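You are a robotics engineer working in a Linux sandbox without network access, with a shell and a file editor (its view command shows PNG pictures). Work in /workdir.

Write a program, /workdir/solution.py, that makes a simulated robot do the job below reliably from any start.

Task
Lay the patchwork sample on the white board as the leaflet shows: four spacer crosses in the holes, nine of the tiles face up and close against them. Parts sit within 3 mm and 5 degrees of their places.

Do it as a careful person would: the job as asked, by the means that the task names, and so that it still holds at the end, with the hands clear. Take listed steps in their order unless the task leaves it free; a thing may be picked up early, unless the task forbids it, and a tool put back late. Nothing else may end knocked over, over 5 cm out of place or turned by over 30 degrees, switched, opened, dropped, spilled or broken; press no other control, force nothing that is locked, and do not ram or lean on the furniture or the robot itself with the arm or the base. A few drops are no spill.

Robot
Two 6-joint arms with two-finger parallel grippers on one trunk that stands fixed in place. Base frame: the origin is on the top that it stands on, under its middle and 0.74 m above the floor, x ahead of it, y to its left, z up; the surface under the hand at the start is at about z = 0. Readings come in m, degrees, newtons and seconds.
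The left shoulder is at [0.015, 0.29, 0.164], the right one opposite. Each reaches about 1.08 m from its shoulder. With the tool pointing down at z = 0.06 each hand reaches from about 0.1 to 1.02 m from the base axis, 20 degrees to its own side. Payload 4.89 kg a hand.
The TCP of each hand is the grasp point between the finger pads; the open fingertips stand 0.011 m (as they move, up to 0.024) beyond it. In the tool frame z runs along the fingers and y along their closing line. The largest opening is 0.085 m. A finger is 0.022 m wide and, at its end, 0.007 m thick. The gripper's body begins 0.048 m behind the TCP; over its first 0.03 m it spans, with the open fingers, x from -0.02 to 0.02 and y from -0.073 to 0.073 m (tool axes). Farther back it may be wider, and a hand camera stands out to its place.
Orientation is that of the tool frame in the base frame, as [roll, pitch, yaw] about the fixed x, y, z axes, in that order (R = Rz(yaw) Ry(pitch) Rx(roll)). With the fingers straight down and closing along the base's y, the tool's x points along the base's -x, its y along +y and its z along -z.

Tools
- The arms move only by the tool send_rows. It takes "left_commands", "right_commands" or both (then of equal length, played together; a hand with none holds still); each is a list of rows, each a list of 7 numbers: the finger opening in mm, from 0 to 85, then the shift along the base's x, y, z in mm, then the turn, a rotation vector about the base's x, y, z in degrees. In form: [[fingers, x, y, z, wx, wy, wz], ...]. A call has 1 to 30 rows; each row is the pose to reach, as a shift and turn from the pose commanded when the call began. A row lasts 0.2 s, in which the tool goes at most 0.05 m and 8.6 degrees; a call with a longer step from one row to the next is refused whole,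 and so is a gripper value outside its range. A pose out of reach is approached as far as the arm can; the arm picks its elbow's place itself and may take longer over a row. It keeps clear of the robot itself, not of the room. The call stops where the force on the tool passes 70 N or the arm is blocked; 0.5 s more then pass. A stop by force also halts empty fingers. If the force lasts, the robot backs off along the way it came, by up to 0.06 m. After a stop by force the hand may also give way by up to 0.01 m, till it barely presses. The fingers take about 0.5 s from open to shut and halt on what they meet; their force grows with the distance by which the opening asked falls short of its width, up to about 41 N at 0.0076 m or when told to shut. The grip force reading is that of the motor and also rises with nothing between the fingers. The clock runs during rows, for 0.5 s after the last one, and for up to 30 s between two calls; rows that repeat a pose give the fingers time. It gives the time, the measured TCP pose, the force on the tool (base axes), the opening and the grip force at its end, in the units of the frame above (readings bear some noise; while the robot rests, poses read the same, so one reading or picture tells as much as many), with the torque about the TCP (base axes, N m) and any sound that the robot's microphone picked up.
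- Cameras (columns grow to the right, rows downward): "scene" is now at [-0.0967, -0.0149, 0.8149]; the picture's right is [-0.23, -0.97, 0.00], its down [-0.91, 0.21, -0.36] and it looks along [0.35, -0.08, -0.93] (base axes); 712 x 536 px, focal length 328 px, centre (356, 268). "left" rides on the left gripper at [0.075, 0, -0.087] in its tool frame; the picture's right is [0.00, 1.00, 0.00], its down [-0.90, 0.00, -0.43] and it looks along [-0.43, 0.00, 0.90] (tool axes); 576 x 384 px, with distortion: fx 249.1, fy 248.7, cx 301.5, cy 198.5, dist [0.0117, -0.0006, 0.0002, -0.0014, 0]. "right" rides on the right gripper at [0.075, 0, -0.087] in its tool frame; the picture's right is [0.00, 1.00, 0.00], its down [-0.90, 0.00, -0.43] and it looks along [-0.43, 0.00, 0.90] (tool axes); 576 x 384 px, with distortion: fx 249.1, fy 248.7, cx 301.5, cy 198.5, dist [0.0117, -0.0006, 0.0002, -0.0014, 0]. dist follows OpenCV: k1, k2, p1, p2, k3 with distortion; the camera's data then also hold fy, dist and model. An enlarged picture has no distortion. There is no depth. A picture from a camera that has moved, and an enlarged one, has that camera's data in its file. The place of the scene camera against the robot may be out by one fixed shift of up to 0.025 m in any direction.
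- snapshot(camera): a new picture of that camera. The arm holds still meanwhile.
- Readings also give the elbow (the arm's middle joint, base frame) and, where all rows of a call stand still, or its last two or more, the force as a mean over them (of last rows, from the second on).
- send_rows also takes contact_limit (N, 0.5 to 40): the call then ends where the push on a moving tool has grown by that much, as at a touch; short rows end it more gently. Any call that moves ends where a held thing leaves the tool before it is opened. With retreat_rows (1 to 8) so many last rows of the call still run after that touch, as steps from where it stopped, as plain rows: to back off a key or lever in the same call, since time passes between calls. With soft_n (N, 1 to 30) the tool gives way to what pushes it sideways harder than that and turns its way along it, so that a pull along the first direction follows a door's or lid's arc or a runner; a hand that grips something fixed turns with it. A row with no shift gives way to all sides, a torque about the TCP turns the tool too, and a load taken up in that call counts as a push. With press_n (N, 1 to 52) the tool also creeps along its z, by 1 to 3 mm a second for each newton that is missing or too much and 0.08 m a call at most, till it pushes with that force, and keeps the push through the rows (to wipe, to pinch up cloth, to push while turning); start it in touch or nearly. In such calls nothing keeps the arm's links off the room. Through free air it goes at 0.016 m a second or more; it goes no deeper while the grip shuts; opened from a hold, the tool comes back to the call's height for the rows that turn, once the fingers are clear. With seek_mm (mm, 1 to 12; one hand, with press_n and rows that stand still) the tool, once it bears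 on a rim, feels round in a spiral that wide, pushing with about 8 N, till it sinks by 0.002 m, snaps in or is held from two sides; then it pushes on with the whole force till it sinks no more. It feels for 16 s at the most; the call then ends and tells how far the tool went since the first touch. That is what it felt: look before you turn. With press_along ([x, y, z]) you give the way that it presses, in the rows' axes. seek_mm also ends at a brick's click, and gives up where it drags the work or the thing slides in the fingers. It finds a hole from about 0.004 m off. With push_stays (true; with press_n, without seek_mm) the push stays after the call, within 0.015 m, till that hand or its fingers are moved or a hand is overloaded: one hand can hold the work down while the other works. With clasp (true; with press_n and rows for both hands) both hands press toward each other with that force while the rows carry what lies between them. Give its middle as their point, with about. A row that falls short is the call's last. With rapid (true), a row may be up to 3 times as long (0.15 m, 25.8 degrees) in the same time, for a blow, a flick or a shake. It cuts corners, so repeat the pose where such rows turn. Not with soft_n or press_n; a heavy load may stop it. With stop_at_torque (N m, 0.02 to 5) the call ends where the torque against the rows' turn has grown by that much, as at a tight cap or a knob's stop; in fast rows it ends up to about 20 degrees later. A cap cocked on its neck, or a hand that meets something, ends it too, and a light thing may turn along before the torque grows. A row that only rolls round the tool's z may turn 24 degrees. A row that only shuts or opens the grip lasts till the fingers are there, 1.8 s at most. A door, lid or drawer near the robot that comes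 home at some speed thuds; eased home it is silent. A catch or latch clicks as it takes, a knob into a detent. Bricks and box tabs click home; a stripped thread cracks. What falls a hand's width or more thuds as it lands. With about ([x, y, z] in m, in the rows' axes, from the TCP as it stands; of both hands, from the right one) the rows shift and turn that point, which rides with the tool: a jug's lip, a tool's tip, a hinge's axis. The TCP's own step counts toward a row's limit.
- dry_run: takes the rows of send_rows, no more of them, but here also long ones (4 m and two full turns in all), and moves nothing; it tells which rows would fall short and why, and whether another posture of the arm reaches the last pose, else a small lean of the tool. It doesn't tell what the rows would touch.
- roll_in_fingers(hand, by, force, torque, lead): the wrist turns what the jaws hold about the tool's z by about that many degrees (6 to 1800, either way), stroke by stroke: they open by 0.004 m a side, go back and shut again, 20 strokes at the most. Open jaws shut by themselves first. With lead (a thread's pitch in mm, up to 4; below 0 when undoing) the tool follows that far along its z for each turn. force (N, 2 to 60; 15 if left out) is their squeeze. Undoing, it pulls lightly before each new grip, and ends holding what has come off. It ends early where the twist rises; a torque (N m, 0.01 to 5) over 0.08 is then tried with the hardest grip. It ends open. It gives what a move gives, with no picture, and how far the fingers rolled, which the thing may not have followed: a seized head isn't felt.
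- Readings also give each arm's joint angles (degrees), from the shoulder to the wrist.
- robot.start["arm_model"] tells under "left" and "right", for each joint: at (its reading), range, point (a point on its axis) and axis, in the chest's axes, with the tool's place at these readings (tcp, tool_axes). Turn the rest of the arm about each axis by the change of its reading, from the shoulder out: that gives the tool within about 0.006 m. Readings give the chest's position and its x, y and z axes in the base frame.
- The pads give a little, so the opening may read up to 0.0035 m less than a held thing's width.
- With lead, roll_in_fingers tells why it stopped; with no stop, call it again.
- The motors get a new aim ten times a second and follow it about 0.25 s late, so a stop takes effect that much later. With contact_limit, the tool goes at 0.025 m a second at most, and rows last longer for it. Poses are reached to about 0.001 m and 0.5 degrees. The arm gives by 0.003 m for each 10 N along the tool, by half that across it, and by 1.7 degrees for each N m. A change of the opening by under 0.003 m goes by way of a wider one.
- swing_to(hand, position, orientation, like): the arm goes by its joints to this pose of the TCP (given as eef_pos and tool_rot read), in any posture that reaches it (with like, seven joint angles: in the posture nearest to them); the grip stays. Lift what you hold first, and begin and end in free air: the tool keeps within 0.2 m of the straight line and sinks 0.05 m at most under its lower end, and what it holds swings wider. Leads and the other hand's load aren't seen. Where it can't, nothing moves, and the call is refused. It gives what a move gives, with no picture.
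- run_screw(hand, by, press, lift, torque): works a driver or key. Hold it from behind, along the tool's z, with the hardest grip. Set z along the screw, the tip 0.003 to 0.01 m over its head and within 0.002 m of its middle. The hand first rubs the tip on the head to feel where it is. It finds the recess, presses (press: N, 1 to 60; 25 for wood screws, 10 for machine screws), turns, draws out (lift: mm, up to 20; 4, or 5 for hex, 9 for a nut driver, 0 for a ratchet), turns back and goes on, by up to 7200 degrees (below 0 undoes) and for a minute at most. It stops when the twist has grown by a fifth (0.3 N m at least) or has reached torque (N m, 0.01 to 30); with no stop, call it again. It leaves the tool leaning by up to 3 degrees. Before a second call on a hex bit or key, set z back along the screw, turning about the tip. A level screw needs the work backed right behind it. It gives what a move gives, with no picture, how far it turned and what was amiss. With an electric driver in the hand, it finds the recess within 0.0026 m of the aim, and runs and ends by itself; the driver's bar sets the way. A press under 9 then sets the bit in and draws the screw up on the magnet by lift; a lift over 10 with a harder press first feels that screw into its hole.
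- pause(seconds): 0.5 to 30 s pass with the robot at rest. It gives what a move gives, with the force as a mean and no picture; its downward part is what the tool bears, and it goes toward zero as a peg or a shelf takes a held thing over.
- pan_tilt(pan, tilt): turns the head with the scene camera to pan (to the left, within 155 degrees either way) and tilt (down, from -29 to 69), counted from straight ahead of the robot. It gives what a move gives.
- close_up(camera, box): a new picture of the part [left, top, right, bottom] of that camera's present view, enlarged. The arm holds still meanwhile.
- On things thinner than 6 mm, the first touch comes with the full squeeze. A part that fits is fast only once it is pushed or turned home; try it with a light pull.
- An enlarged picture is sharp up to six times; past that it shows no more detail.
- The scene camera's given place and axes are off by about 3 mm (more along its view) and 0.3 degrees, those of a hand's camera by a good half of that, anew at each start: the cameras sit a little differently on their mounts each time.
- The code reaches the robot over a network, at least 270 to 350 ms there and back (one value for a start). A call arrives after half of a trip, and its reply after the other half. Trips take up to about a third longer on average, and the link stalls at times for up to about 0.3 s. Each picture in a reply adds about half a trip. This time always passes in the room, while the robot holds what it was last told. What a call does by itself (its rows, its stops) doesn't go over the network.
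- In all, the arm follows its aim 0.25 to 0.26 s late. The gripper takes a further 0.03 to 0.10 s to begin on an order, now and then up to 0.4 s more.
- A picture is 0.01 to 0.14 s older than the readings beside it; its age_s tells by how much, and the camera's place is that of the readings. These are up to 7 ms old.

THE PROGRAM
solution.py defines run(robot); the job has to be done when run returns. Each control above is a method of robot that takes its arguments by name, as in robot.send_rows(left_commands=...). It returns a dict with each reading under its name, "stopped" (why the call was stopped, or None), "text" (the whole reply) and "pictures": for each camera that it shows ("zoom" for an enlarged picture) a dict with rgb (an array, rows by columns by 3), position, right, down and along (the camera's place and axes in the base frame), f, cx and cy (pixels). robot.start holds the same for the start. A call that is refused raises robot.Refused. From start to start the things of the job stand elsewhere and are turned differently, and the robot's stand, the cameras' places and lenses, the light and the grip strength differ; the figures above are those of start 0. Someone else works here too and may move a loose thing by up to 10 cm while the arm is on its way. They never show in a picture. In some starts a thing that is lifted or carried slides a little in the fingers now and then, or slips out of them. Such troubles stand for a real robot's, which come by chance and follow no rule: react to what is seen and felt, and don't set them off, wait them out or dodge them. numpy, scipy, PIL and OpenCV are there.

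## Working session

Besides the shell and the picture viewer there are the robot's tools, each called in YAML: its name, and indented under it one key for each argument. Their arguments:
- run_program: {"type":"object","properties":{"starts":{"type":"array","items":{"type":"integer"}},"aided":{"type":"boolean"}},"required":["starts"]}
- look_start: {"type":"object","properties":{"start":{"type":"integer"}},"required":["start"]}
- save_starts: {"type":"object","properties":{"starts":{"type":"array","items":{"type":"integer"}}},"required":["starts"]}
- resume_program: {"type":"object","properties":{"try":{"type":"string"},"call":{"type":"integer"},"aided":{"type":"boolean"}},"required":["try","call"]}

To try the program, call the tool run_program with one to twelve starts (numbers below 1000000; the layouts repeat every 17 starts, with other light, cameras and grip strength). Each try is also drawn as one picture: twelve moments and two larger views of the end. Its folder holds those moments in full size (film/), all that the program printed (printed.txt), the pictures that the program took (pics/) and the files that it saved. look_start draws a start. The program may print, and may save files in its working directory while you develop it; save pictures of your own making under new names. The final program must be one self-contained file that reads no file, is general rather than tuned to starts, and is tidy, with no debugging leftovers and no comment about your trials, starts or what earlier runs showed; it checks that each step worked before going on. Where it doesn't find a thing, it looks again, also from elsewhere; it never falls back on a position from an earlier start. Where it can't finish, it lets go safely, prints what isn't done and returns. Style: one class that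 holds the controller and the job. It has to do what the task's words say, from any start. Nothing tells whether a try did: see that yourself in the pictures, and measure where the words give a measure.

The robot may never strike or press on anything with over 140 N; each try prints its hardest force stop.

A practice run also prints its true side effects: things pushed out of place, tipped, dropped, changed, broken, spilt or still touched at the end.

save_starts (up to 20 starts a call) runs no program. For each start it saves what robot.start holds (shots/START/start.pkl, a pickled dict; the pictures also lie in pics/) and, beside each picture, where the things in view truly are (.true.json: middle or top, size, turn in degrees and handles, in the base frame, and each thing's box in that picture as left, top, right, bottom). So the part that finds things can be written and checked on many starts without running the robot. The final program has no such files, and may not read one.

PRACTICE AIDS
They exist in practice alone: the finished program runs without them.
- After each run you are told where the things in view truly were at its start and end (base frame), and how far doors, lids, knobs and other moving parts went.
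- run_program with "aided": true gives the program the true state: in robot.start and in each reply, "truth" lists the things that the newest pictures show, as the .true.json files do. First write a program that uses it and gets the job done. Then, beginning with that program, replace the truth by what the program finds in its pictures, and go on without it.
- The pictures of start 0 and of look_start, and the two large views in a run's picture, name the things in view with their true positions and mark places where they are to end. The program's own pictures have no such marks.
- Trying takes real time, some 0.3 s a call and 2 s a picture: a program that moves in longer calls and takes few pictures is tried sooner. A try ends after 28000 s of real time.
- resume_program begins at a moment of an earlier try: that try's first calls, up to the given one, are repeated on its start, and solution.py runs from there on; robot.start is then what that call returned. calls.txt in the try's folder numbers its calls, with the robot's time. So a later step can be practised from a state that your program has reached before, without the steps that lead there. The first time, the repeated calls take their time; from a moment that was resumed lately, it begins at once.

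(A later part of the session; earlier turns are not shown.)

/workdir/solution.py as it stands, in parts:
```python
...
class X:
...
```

View /workdir/view/a.png

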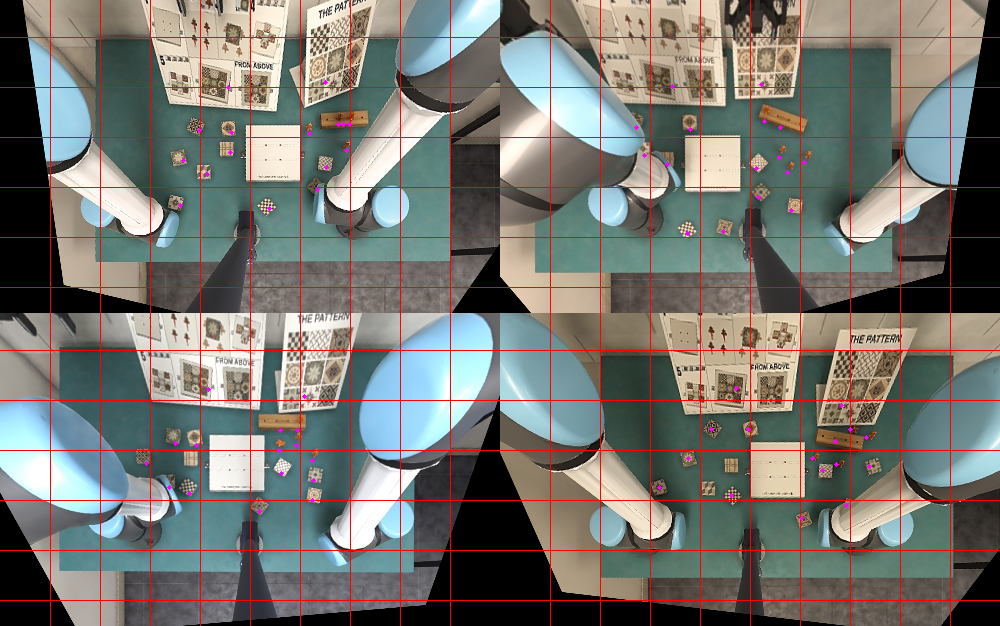

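```bash
cd /workdir
cat > dev/p0_head.py <<'E'
"""Lay the patchwork sample: four spacer crosses, then the middle, edge and corner tiles.

The pattern is read from the card, the parts are found with the scene camera, and
each grasp and placement is measured with the hand cameras, which are calibrated
on the holes of the board. Lengths are in metres, angles in radians.
"""
import itertools
from types import SimpleNamespace

import cv2
import numpy as np
from scipy.optimize import least_squares
from scipy.spatial.transform import Rotation

DEG = np.pi / 180
UP = np.array([0.0, 0.0, 1.0])
HANDS = ("left", "right")

# The parts. A tile's frame lies in the middle of its face, a cross's at the tip of its peg.
BOARD_Z, BOARD_HALF = 0.018, 0.106
PITCH, HOLE = 0.056, 0.0066
TILE, TILE_THICK = 0.052, 0.010
PEG, ARMS_TOP, CROSS_TOP = 0.009, 0.016, 0.035
CROSS_BOXES = np.array([  # half sizes along x and y, lower and upper end
    [0.0030, 0.0030, 0.0012, PEG],
    [0.0120, 0.00165, PEG, ARMS_TOP], [0.00165, 0.0120, PEG, ARMS_TOP],
    [0.0070, 0.0013, ARMS_TOP, CROSS_TOP], [0.0013, 0.0070, ARMS_TOP, CROSS_TOP]])
CORNERS = [(1, 1), (1, -1), (-1, 1), (-1, -1)]
EDGES = [(1, 0), (0, 1), (0, -1), (-1, 0)]
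MIDDLE = (0, 0)

# The card and the leaflet lean back on their stands: width, length up the slope.
SIGN_LEAN = 30 * DEG
CARD, LEAFLET = (0.225, 0.249), (0.42, 0.30)
CARD_PITCH, CARD_CELL, CARD_MIDDLE = 0.0673, 0.0635, 0.107

# The robot.
UPPER_ARM, FOREARM, WRIST_OFFSET, WRIST_LINK, TOOL_LENGTH = 0.425, 0.392, 0.134, 0.100, 0.242
JOINT_LOW = np.array([-165, -90, 8, -60, 15, -171]) * DEG
JOINT_HIGH = np.array([165, 107, 161.5, 268, 165, 171]) * DEG
FINGER_HALF, FINGER_THICK = 0.011, 0.007
WIDE = 0.085


# ---------------------------------------------------------------- poses

def frame(position=(0, 0, 0), rotvec=(0, 0, 0)):
    pose = np.eye(4)
    pose[:3, :3] = Rotation.from_rotvec(rotvec).as_matrix()
    pose[:3, 3] = position
    return pose


def spun(angle):
    return frame(rotvec=(0, 0, angle))


def moved(pose, shift):
    return frame(shift) @ pose


def raised(pose, z):
    """The same pose at height z."""
    return moved(pose, UP * (z - pose[2, 3]))


def carried(pose, points):
    return np.asarray(points) @ pose[:3, :3].T + pose[:3, 3]


def turn_between(start, goal):
    return Rotation.from_matrix(goal[:3, :3] @ start[:3, :3].T).as_rotvec()


def heading(pose):
    return np.arctan2(pose[1, 0], pose[0, 0])


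def wrapped(angle, period=2 * np.pi):
    return (angle + period / 2) % period - period / 2


def tool_down(position, yaw, lean=0.0):
    """Fingers down and the camera looking along yaw; a positive lean brings the camera lower."""
    return frame(position, (0, 0, yaw)) @ frame(rotvec=(0, -lean, 0)) @ frame(rotvec=(0, np.pi, 0))


def fingertip(gap):
    """How far the fingertips stand beyond the TCP at this opening."""
    return np.interp(gap, [0, 0.012, 0.030, 0.052, 0.060, 0.072, 0.085],
                     [0.0241, 0.0243, 0.0236, 0.0206, 0.0189, 0.0156, 0.011])

E
cat > dev/p1_arm.py <<'E'

# ---------------------------------------------------------------- arm model
# Joint sets are rows of six angles. The left arm is the mirror image of the right one.

def mirror(shoulder):
    return np.array([1.0, -np.sign(shoulder[1]), 1.0])


def arm_axes(joints):
    """Unit vectors of the right arm: sideways, upper arm, forearm, wrist link, tool x, tool z."""
    pan, lift, elbow, pitch, swing, roll = (joints[:, k, None] for k in range(6))
    ahead = np.hstack([np.cos(pan), np.sin(pan), 0 * pan])
    side = np.cross(UP, ahead)
    upper, fore, link = (ahead * np.sin(a) + UP * np.cos(a)
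                         for a in (lift, lift + elbow, lift + elbow - pitch + np.pi / 2))
    z = side * np.cos(swing) + np.cross(side, link) * np.sin(swing)
    x = -link * np.cos(roll) - np.cross(z, link) * np.sin(roll)
    return side, upper, fore, link, x, z


def tool_poses(shoulder, joints):
    side, upper, fore, link, x, z = (a * mirror(shoulder) for a in arm_axes(joints))
    poses = np.tile(np.eye(4), (len(joints), 1, 1))
    poses[:, :3, 0], poses[:, :3, 1], poses[:, :3, 2] = x, np.cross(z, x), z
    poses[:, :3, 3] = (shoulder + UPPER_ARM * upper + FOREARM * fore + WRIST_OFFSET * side
                       + WRIST_LINK * link + TOOL_LENGTH * z)
    return poses


def joints_for(shoulder, poses):
    """The elbow-up joint sets that give these tool poses; NaN where there is none."""
    flip = mirror(shoulder)
    x, z = poses[:, :3, 0] * flip, poses[:, :3, 2] * flip
    wrist = (poses[:, :3, 3] - shoulder) * flip - TOOL_LENGTH * z
    with np.errstate(invalid="ignore", divide="ignore"):
        pan = (np.arctan2(wrist[:, 1], wrist[:, 0])
               - np.arcsin(WRIST_OFFSET / np.hypot(wrist[:, 0], wrist[:, 1])))
        ahead = np.c_[np.cos(pan), np.sin(pan), 0 * pan]
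        side = np.cross(UP, ahead)
        swing = np.arccos((z * side).sum(1))
        link = np.cross(z, side) / np.sin(swing)[:, None]
        wrist = wrist - WRIST_LINK * link
        out, high = (wrist * ahead).sum(1), wrist[:, 2]
        elbow = np.arccos((out ** 2 + high ** 2 - UPPER_ARM ** 2 - FOREARM ** 2)
                          / (2 * UPPER_ARM * FOREARM))
        lift = np.arctan2(out, high) - np.arctan2(FOREARM * np.sin(elbow),
                                                  UPPER_ARM + FOREARM * np.cos(elbow))
        pitch = lift + elbow + np.pi / 2 - np.arctan2((link * ahead).sum(1), link[:, 2])
        roll = np.arctan2(-(x * np.cross(z, link)).sum(1), -(x * link).sum(1))
        pitch = wrapped(pitch - 104 * DEG) + 104 * DEG
    return np.c_[pan, lift, elbow, pitch, swing, roll]


def balls(start, end, radius, count):
    """A rod as a row of balls (x, y, z, radius), for each pair of start and end."""
    share = np.linspace(0, 1, count)[:, None]
    middles = np.asarray(start)[..., None, :] * (1 - share) + np.asarray(end)[..., None, :] * share
    return np.concatenate([middles, np.full(middles.shape[:-1] + (1,), radius)], -1)


def hand_balls(gap):
    """The gripper and its camera in the tool frame."""
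    tip = fingertip(gap)
    parts = [balls((0, 0, -0.080), (0, 0, -0.160), 0.040, 4),
             balls((-0.042, 0, -0.092), (-0.042, 0, -0.114), 0.022, 2),
             balls((0.050, 0, -0.110), (0.080, 0, -0.100), 0.023, 2)]
    for side in (-1, 1):
        pad, knuckle = side * (gap / 2 + 0.005), side * (gap / 2 + 0.016)
        parts += [balls((0, pad, tip - 0.011), (0, pad, tip - 0.033), 0.011, 3),
                  balls((0, knuckle, tip - 0.052), (0, side * 0.052, -0.085), 0.020, 3)]
    return np.vstack(parts)


def arm_balls(shoulder, joints, gap):
    """Balls that fill the arm: those from base to elbow, the forearm, and wrist and hand."""
    side, upper, fore, link, x, z = (a * mirror(shoulder) for a in arm_axes(joints))
    top = shoulder + 0 * side
    elbow = shoulder + UPPER_ARM * upper
    wrist1 = elbow + FOREARM * fore
    wrist2 = wrist1 + WRIST_OFFSET * side
    wrist3 = wrist2 + WRIST_LINK * link
    trunk = [balls(top - 0.16 * UP, top - 0.14 * UP, 0.076, 2),
             balls(top - 0.10 * UP, top + 0.02 * UP, 0.061, 4),
             balls(top + 0.04 * side, top + 0.158 * side, 0.061, 4),
             balls(top + 0.138 * side + 0.04 * upper, elbow + 0.138 * side, 0.052, 10),
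             balls(elbow + 0.02 * side, elbow + 0.147 * side, 0.057, 4)]
    forearm = balls(elbow + 0.007 * side + 0.04 * fore, wrist1 + 0.007 * side, 0.040, 10)
    local = hand_balls(gap)
    middles = (wrist3 + TOOL_LENGTH * z)[:, None] + local[:, :3] @ np.stack([x, np.cross(z, x), z], 1)
    hand = [balls(wrist1 - 0.013 * side, wrist2, 0.041, 4),
            balls(wrist2 - 0.01 * link, wrist3 + 0.01 * link, 0.041, 4),
            balls(wrist3 - 0.02 * z, wrist3 + 0.06 * z, 0.041, 3),
            np.dstack([middles, np.broadcast_to(local[:, 3], middles.shape[:2])])]
    return np.concatenate(trunk, 1), forearm, np.concatenate(hand, 1)


MAST = np.vstack([balls((0, 0, 0.0), (0, 0, 0.025), 0.056, 2),
                  balls((0, 0, 0.05), (0, 0, 0.07), 0.042, 2),
                  balls((0.045, 0, 0.098), (-0.11, 0, 0.098), 0.032, 8),
                  balls((0, 0, 0.12), (-0.12, 0, 0.75), 0.022, 28),
                  balls((-0.12, 0, 0.78), (-0.12, 0, 0.86), 0.085, 2)])


def room_between(first, second):
    """The least distance between two sets of balls, for each pose."""
    a, b = first[..., :3], second[..., :3]
    squared = ((a * a).sum(-1)[..., :, None] + (b * b).sum(-1)[..., None, :]
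               - 2 * a @ np.swapaxes(b, -1, -2))
    return (np.sqrt(np.abs(squared)) - first[..., :, None, 3] - second[..., None, :, 3]).min((-1, -2))


def room_to_sign(body, pose, size):
    """The least distance from balls to a leaning sign and the stand behind it."""
    local = carried(np.linalg.inv(pose), body[..., :3])
    outside = np.stack([local[..., 0] - size[1], np.abs(local[..., 1]) - size[0] / 2, local[..., 2]], -1)
    return (np.linalg.norm(np.maximum(outside, 0), axis=-1) - body[..., 3]).min(-1)


def straight_joints(shoulder, start, goal, count):
    """Joint sets that take the TCP along a line while the last joint turns evenly."""
    ends = tool_poses(shoulder, np.array([start, goal]))
    share = np.linspace(0, 1, count)[:, None]
    poses = np.tile(ends[0], (count, 1, 1))
    poses[:, :3, 2:] += share[..., None] * (ends[1] - ends[0])[:3, 2:]
    poses[:, :3, 2] /= np.linalg.norm(poses[:, :3, 2], axis=1)[:, None]
    joints = joints_for(shoulder, poses)
    joints[:, 5] = start[5] + share[:, 0] * (goal[5] - start[5])
    return joints


def spaced(poses, step, turn):
    """Poses out of a dense path, at most a step and a turn apart."""
    turns = Rotation.from_matrix(poses[:, :3, :3])
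    sizes = np.maximum(np.linalg.norm(np.diff(poses[:, :3, 3], axis=0), axis=1) / step,
                       (turns[1:] * turns[:-1].inv()).magnitude() / turn)
    chosen, run = [], 0.0
    for pose, size in zip(poses[:-1], sizes):
        if run + size > 1:
            chosen.append(pose)
            run = 0.0
        run += size
    return chosen + [poses[-1]]

E
cat > dev/t8.py <<'E'
import pickle
exec(open('dev/p0_head.py').read()+open('dev/p1_arm.py').read())
np.set_printoptions(precision=3,suppress=True,linewidth=150)
SH={'left':np.array([.06,.42,.164]),'right':np.array([.06,-.42,.164])}
def pose(st,h):
    T=np.eye(4);T[:3,3]=st[h+'_eef_pos'];T[:3,:3]=Rotation.from_euler('xyz',st[h+'_tool_rot'],degrees=True).as_matrix();return T
if __name__=='__main__':
  for run in('004','007'):
    for tag,c,st,p in pickle.load(open(f'runs/{run}_start1/log.pkl','rb'))[:6]:
      for h in HANDS:
        if h=='left' and tag!='hand': continue
        q=joints_for(SH[h],pose(st,h)[None]); t,f,hd=arm_balls(SH[h],q,.085)
        print(h,tag,q[0]/DEG-np.delete(st[h+'_joint angles'],2),np.abs(tool_poses(SH[h],q)[0]-pose(st,h)).max().round(6),room_between(t,hd),room_between(f,hd[:,11:]),room_between(np.concatenate([t[:,6:],f,hd],1),MAST))
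  # rest postures: how much of the table does the scene camera see?
  cam=np.array([-.09,0,.82]); X,Y=np.meshgrid(np.arange(-.03,.52,.01),np.arange(-.5,0,.01),indexing='ij'); P=np.c_[X.ravel(),Y.ravel(),0*X.ravel()]
  P=P[(np.hypot(P[:,0]-.06,P[:,1]+.42)>.1)&((P[:,0]>.14)|(P[:,1]>-.32))]
  d=P-cam; L=np.linalg.norm(d,axis=1); d/=L[:,None]; out=[]
  for j1 in (0,20,40,55,70,90):
    for j2 in (-45,-30,-15,0,15):
      for fa in (20,40,60,80):
        q=np.array([[j1,j2,fa-j2,fa,90,0]])*DEG
        B=np.concatenate(arm_balls(SH['right'],q,.085),1)[0]; v=B[:,:3]-cam; t=d@v.T
        hid=((v*v).sum(1)-t**2<(B[:,3]+.008)**2)&(t>0)
        out.append((hid.any(1).mean().round(3),j1,j2,fa,tool_poses(SH['right'],q)[0,:3,3],room_between(B,MAST).round(3),(B[:,1]-B[:,3]).min().round(2)))
  for o in sorted(out,key=lambda o:o[0])[:14]: print(o)
E
python3 dev/t8.py
```

```text
right  [-0.029 -0.068  0.029  0.003 -0.003 -0.029] 0.0 [0.082] [0.102] [0.135]
right cross [-0.064 -0.069  0.051  0.003 -0.036 -0.164] 0.0 [0.046] [0.101] [0.112]
right cross [-0.054  0.043  0.039  0.108  0.022  0.046] 0.0 [0.031] [0.101] [0.114]
right cross [ 0.048  0.063  0.035  0.072 -0.02  -0.052] 0.0 [0.022] [0.101] [0.112]
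right  [ 0.048  0.063  0.035  0.072 -0.02  -0.052] 0.0 [0.022] [0.101] [0.112]
right top [ 0.001  0.074 -0.061  0.019  0.04  -0.003] 0.0 [0.086] [0.105] [0.203]
left hand [-0.021 -0.015  0.011 -0.004  0.     0.079] 0.0 [0.173] [0.101] [0.182]
right hand [-0.022  0.061  0.007  0.086 -0.027  0.095] 0.0 [0.131] [0.141] [0.179]
left hand [-0.021 -0.015  0.011 -0.004  0.     0.079] 0.0 [0.173] [0.101] [0.182]
right hand [-0.022  0.061  0.007  0.086 -0.027  0.095] 0.0 [0.131] [0.141] [0.179]
left hand [-0.017  0.002 -0.015  0.059 -0.004 -0.017] 0.0 [0.178] [0.101] [0.182]
right hand [ 0.059  0.06  -0.011  0.009  0.076  0.002] 0.0 [0.131] [0.141] [0.179]
right mast [ 0.03   0.005  0.002  0.009  0.05  -0.033] 0.0 [0.285] [0.124] [0.187]
right mast [ 0.081  0.023 -0.     0.101 -0.024  0.07 ] 0.0 [0.014] [0.133] [0.153]
right cross [ 0.02   0.019 -0.012  0.018  0.036  0.02 ] 0.0 [0.149] [0.101] [0.18]
(np.float64(0.006), 55, -45, 20, array([-0.088, -0.398,  0.591]), np.float64(0.243), np.float64(-0.71))
(np.float64(0.006), 55, -45, 40, array([-0.02 , -0.301,  0.523]), np.float64(0.186), np.float64(-0.71))
(np.float64(0.006), 55, -30, 20, array([-0.037, -0.325,  0.658]), np.float64(0.196), np.float64(-0.64))
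(np.float64(0.006), 55, -30, 40, array([ 0.03 , -0.229,  0.59 ]), np.float64(0.144), np.float64(-0.64))
(np.float64(0.006), 55, -15, 20, array([ 0.021, -0.242,  0.701]), np.float64(0.126), np.float64(-0.56))
(np.float64(0.006), 55, 0, 20, array([ 0.084, -0.151,  0.715]), np.float64(0.092), np.float64(-0.5))
(np.float64(0.006), 55, 0, 40, array([ 0.152, -0.055,  0.647]), np.float64(0.13), np.float64(-0.5))
(np.float64(0.006), 55, 0, 60, array([0.202, 0.017, 0.543]), np.float64(0.143), np.float64(-0.5))
(np.float64(0.006), 55, 0, 80, array([0.229, 0.055, 0.415]), np.float64(0.187), np.float64(-0.5))
(np.float64(0.006), 55, 15, 20, array([ 0.148, -0.061,  0.701]), np.float64(0.12), np.float64(-0.5))
(np.float64(0.006), 55, 15, 40, array([0.215, 0.035, 0.633]), np.float64(0.152), np.float64(-0.5))
(np.float64(0.006), 55, 15, 60, array([0.265, 0.107, 0.529]), np.float64(0.182), np.float64(-0.5))
(np.float64(0.006), 55, 15, 80, array([0.292, 0.145, 0.401]), np.float64(0.182), np.float64(-0.5))
(np.float64(0.006), 70, -45, 20, array([-0.089, -0.437,  0.591]), np.float64(0.279), np.float64(-0.75))
```

```bash
cd /workdir; ls; ls dev; cat dev/p0_head.py; cat dev/p1_arm.py
```

```text
dev
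pics
runs
shots
solution.py
start0
view
mont.py
p0_head.py
p1_arm.py
plot.py
sheet.py
t1.py
t2.py
t3.py
t4.py
t5.py
t6.py
t7.py
t8.py
xlib.py
"""Lay the patchwork sample: four spacer crosses, then the middle, edge and corner tiles.

The pattern is read from the card, the parts are found with the scene camera, and
each grasp and placement is measured with the hand cameras, which are calibrated
on the holes of the board. Lengths are in metres, angles in radians.
"""
import itertools
from types import SimpleNamespace

import cv2
import numpy as np
from scipy.optimize import least_squares
from scipy.spatial.transform import Rotation

DEG = np.pi / 180
UP = np.array([0.0, 0.0, 1.0])
HANDS = ("left", "right")

# The parts. A tile's frame lies in the middle of its face, a cross's at the tip of its peg.
BOARD_Z, BOARD_HALF = 0.018, 0.106
PITCH, HOLE = 0.056, 0.0066
TILE, TILE_THICK = 0.052, 0.010
PEG, ARMS_TOP, CROSS_TOP = 0.009, 0.016, 0.035
CROSS_BOXES = np.array([  # half sizes along x and y, lower and upper end
    [0.0030, 0.0030, 0.0012, PEG],
    [0.0120, 0.00165, PEG, ARMS_TOP], [0.00165, 0.0120, PEG, ARMS_TOP],
    [0.0070, 0.0013, ARMS_TOP, CROSS_TOP], [0.0013, 0.0070, ARMS_TOP, CROSS_TOP]])
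CORNERS = [(1, 1), (1, -1), (-1, 1), (-1, -1)]
EDGES = [(1, 0), (0, 1), (0, -1), (-1, 0)]
MIDDLE = (0, 0)

# The card and the leaflet lean back on their stands: width, length up the slope.
SIGN_LEAN = 30 * DEG
CARD, LEAFLET = (0.225, 0.249), (0.42, 0.30)
CARD_PITCH, CARD_CELL, CARD_MIDDLE = 0.0673, 0.0635, 0.107

# The robot.
UPPER_ARM, FOREARM, WRIST_OFFSET, WRIST_LINK, TOOL_LENGTH = 0.425, 0.392, 0.134, 0.100, 0.242
JOINT_LOW = np.array([-165, -90, 8, -60, 15, -171]) * DEG
JOINT_HIGH = np.array([165, 107, 161.5, 268, 165, 171]) * DEG
FINGER_HALF, FINGER_THICK = 0.011, 0.007
WIDE = 0.085


# ---------------------------------------------------------------- poses

def frame(position=(0, 0, 0), rotvec=(0, 0, 0)):
    pose = np.eye(4)
    pose[:3, :3] = Rotation.from_rotvec(rotvec).as_matrix()
    pose[:3, 3] = position
    return pose


def spun(angle):
    return frame(rotvec=(0, 0, angle))


def moved(pose, shift):
    return frame(shift) @ pose


def raised(pose, z):
    """The same pose at height z."""
    return moved(pose, UP * (z - pose[2, 3]))


def carried(pose, points):
    return np.asarray(points) @ pose[:3, :3].T + pose[:3, 3]


def turn_between(start, goal):
    return Rotation.from_matrix(goal[:3, :3] @ start[:3, :3].T).as_rotvec()


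def heading(pose):
    return np.arctan2(pose[1, 0], pose[0, 0])


def wrapped(angle, period=2 * np.pi):
    return (angle + period / 2) % period - period / 2


def tool_down(position, yaw, lean=0.0):
    """Fingers down and the camera looking along yaw; a positive lean brings the camera lower."""
    return frame(position, (0, 0, yaw)) @ frame(rotvec=(0, -lean, 0)) @ frame(rotvec=(0, np.pi, 0))


def fingertip(gap):
    """How far the fingertips stand beyond the TCP at this opening."""
    return np.interp(gap, [0, 0.012, 0.030, 0.052, 0.060, 0.072, 0.085],
                     [0.0241, 0.0243, 0.0236, 0.0206, 0.0189, 0.0156, 0.011])


# ---------------------------------------------------------------- arm model
# Joint sets are rows of six angles. The left arm is the mirror image of the right one.

def mirror(shoulder):
    return np.array([1.0, -np.sign(shoulder[1]), 1.0])


def arm_axes(joints):
    """Unit vectors of the right arm: sideways, upper arm, forearm, wrist link, tool x, tool z."""
    pan, lift, elbow, pitch, swing, roll = (joints[:, k, None] for k in range(6))
    ahead = np.hstack([np.cos(pan), np.sin(pan), 0 * pan])
    side = np.cross(UP, ahead)
    upper, fore, link = (ahead * np.sin(a) + UP * np.cos(a)
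                         for a in (lift, lift + elbow, lift + elbow - pitch + np.pi / 2))
    z = side * np.cos(swing) + np.cross(side, link) * np.sin(swing)
    x = -link * np.cos(roll) - np.cross(z, link) * np.sin(roll)
    return side, upper, fore, link, x, z


def tool_poses(shoulder, joints):
    side, upper, fore, link, x, z = (a * mirror(shoulder) for a in arm_axes(joints))
    poses = np.tile(np.eye(4), (len(joints), 1, 1))
    poses[:, :3, 0], poses[:, :3, 1], poses[:, :3, 2] = x, np.cross(z, x), z
    poses[:, :3, 3] = (shoulder + UPPER_ARM * upper + FOREARM * fore + WRIST_OFFSET * side
                       + WRIST_LINK * link + TOOL_LENGTH * z)
    return poses


def joints_for(shoulder, poses):
    """The elbow-up joint sets that give these tool poses; NaN where there is none."""
    flip = mirror(shoulder)
    x, z = poses[:, :3, 0] * flip, poses[:, :3, 2] * flip
    wrist = (poses[:, :3, 3] - shoulder) * flip - TOOL_LENGTH * z
    with np.errstate(invalid="ignore", divide="ignore"):
        pan = (np.arctan2(wrist[:, 1], wrist[:, 0])
               - np.arcsin(WRIST_OFFSET / np.hypot(wrist[:, 0], wrist[:, 1])))
        ahead = np.c_[np.cos(pan), np.sin(pan), 0 * pan]
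        side = np.cross(UP, ahead)
        swing = np.arccos((z * side).sum(1))
        link = np.cross(z, side) / np.sin(swing)[:, None]
        wrist = wrist - WRIST_LINK * link
        out, high = (wrist * ahead).sum(1), wrist[:, 2]
        elbow = np.arccos((out ** 2 + high ** 2 - UPPER_ARM ** 2 - FOREARM ** 2)
                          / (2 * UPPER_ARM * FOREARM))
        lift = np.arctan2(out, high) - np.arctan2(FOREARM * np.sin(elbow),
                                                  UPPER_ARM + FOREARM * np.cos(elbow))
        pitch = lift + elbow + np.pi / 2 - np.arctan2((link * ahead).sum(1), link[:, 2])
        roll = np.arctan2(-(x * np.cross(z, link)).sum(1), -(x * link).sum(1))
        pitch = wrapped(pitch - 104 * DEG) + 104 * DEG
    return np.c_[pan, lift, elbow, pitch, swing, roll]


def balls(start, end, radius, count):
    """A rod as a row of balls (x, y, z, radius), for each pair of start and end."""
    share = np.linspace(0, 1, count)[:, None]
    middles = np.asarray(start)[..., None, :] * (1 - share) + np.asarray(end)[..., None, :] * share
    return np.concatenate([middles, np.full(middles.shape[:-1] + (1,), radius)], -1)


def hand_balls(gap):
    """The gripper and its camera in the tool frame."""
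    tip = fingertip(gap)
    parts = [balls((0, 0, -0.080), (0, 0, -0.160), 0.040, 4),
             balls((-0.042, 0, -0.092), (-0.042, 0, -0.114), 0.022, 2),
             balls((0.050, 0, -0.110), (0.080, 0, -0.100), 0.023, 2)]
    for side in (-1, 1):
        pad, knuckle = side * (gap / 2 + 0.005), side * (gap / 2 + 0.016)
        parts += [balls((0, pad, tip - 0.011), (0, pad, tip - 0.033), 0.011, 3),
                  balls((0, knuckle, tip - 0.052), (0, side * 0.052, -0.085), 0.020, 3)]
    return np.vstack(parts)


def arm_balls(shoulder, joints, gap):
    """Balls that fill the arm: those from base to elbow, the forearm, and wrist and hand."""
    side, upper, fore, link, x, z = (a * mirror(shoulder) for a in arm_axes(joints))
    top = shoulder + 0 * side
    elbow = shoulder + UPPER_ARM * upper
    wrist1 = elbow + FOREARM * fore
    wrist2 = wrist1 + WRIST_OFFSET * side
    wrist3 = wrist2 + WRIST_LINK * link
    trunk = [balls(top - 0.16 * UP, top - 0.14 * UP, 0.076, 2),
             balls(top - 0.10 * UP, top + 0.02 * UP, 0.061, 4),
             balls(top + 0.04 * side, top + 0.158 * side, 0.061, 4),
             balls(top + 0.138 * side + 0.04 * upper, elbow + 0.138 * side, 0.052, 10),
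             balls(elbow + 0.02 * side, elbow + 0.147 * side, 0.057, 4)]
    forearm = balls(elbow + 0.007 * side + 0.04 * fore, wrist1 + 0.007 * side, 0.040, 10)
    local = hand_balls(gap)
    middles = (wrist3 + TOOL_LENGTH * z)[:, None] + local[:, :3] @ np.stack([x, np.cross(z, x), z], 1)
    hand = [balls(wrist1 - 0.013 * side, wrist2, 0.041, 4),
            balls(wrist2 - 0.01 * link, wrist3 + 0.01 * link, 0.041, 4),
            balls(wrist3 - 0.02 * z, wrist3 + 0.06 * z, 0.041, 3),
            np.dstack([middles, np.broadcast_to(local[:, 3], middles.shape[:2])])]
    return np.concatenate(trunk, 1), forearm, np.concatenate(hand, 1)


MAST = np.vstack([balls((0, 0, 0.0), (0, 0, 0.025), 0.056, 2),
                  balls((0, 0, 0.05), (0, 0, 0.07), 0.042, 2),
                  balls((0.045, 0, 0.098), (-0.11, 0, 0.098), 0.032, 8),
                  balls((0, 0, 0.12), (-0.12, 0, 0.75), 0.022, 28),
                  balls((-0.12, 0, 0.78), (-0.12, 0, 0.86), 0.085, 2)])


def room_between(first, second):
    """The least distance between two sets of balls, for each pose."""
    a, b = first[..., :3], second[..., :3]
    squared = ((a * a).sum(-1)[..., :, None] + (b * b).sum(-1)[..., None, :]
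               - 2 * a @ np.swapaxes(b, -1, -2))
    return (np.sqrt(np.abs(squared)) - first[..., :, None, 3] - second[..., None, :, 3]).min((-1, -2))


def room_to_sign(body, pose, size):
    """The least distance from balls to a leaning sign and the stand behind it."""
    local = carried(np.linalg.inv(pose), body[..., :3])
    outside = np.stack([local[..., 0] - size[1], np.abs(local[..., 1]) - size[0] / 2, local[..., 2]], -1)
    return (np.linalg.norm(np.maximum(outside, 0), axis=-1) - body[..., 3]).min(-1)


def straight_joints(shoulder, start, goal, count):
    """Joint sets that take the TCP along a line while the last joint turns evenly."""
    ends = tool_poses(shoulder, np.array([start, goal]))
    share = np.linspace(0, 1, count)[:, None]
    poses = np.tile(ends[0], (count, 1, 1))
    poses[:, :3, 2:] += share[..., None] * (ends[1] - ends[0])[:3, 2:]
    poses[:, :3, 2] /= np.linalg.norm(poses[:, :3, 2], axis=1)[:, None]
    joints = joints_for(shoulder, poses)
    joints[:, 5] = start[5] + share[:, 0] * (goal[5] - start[5])
    return joints


def spaced(poses, step, turn):
    """Poses out of a dense path, at most a step and a turn apart."""
    turns = Rotation.from_matrix(poses[:, :3, :3])
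    sizes = np.maximum(np.linalg.norm(np.diff(poses[:, :3, 3], axis=0), axis=1) / step,
                       (turns[1:] * turns[:-1].inv()).magnitude() / turn)
    chosen, run = [], 0.0
    for pose, size in zip(poses[:-1], sizes):
        if run + size > 1:
            chosen.append(pose)
            run = 0.0
        run += size
    return chosen + [poses[-1]]
```

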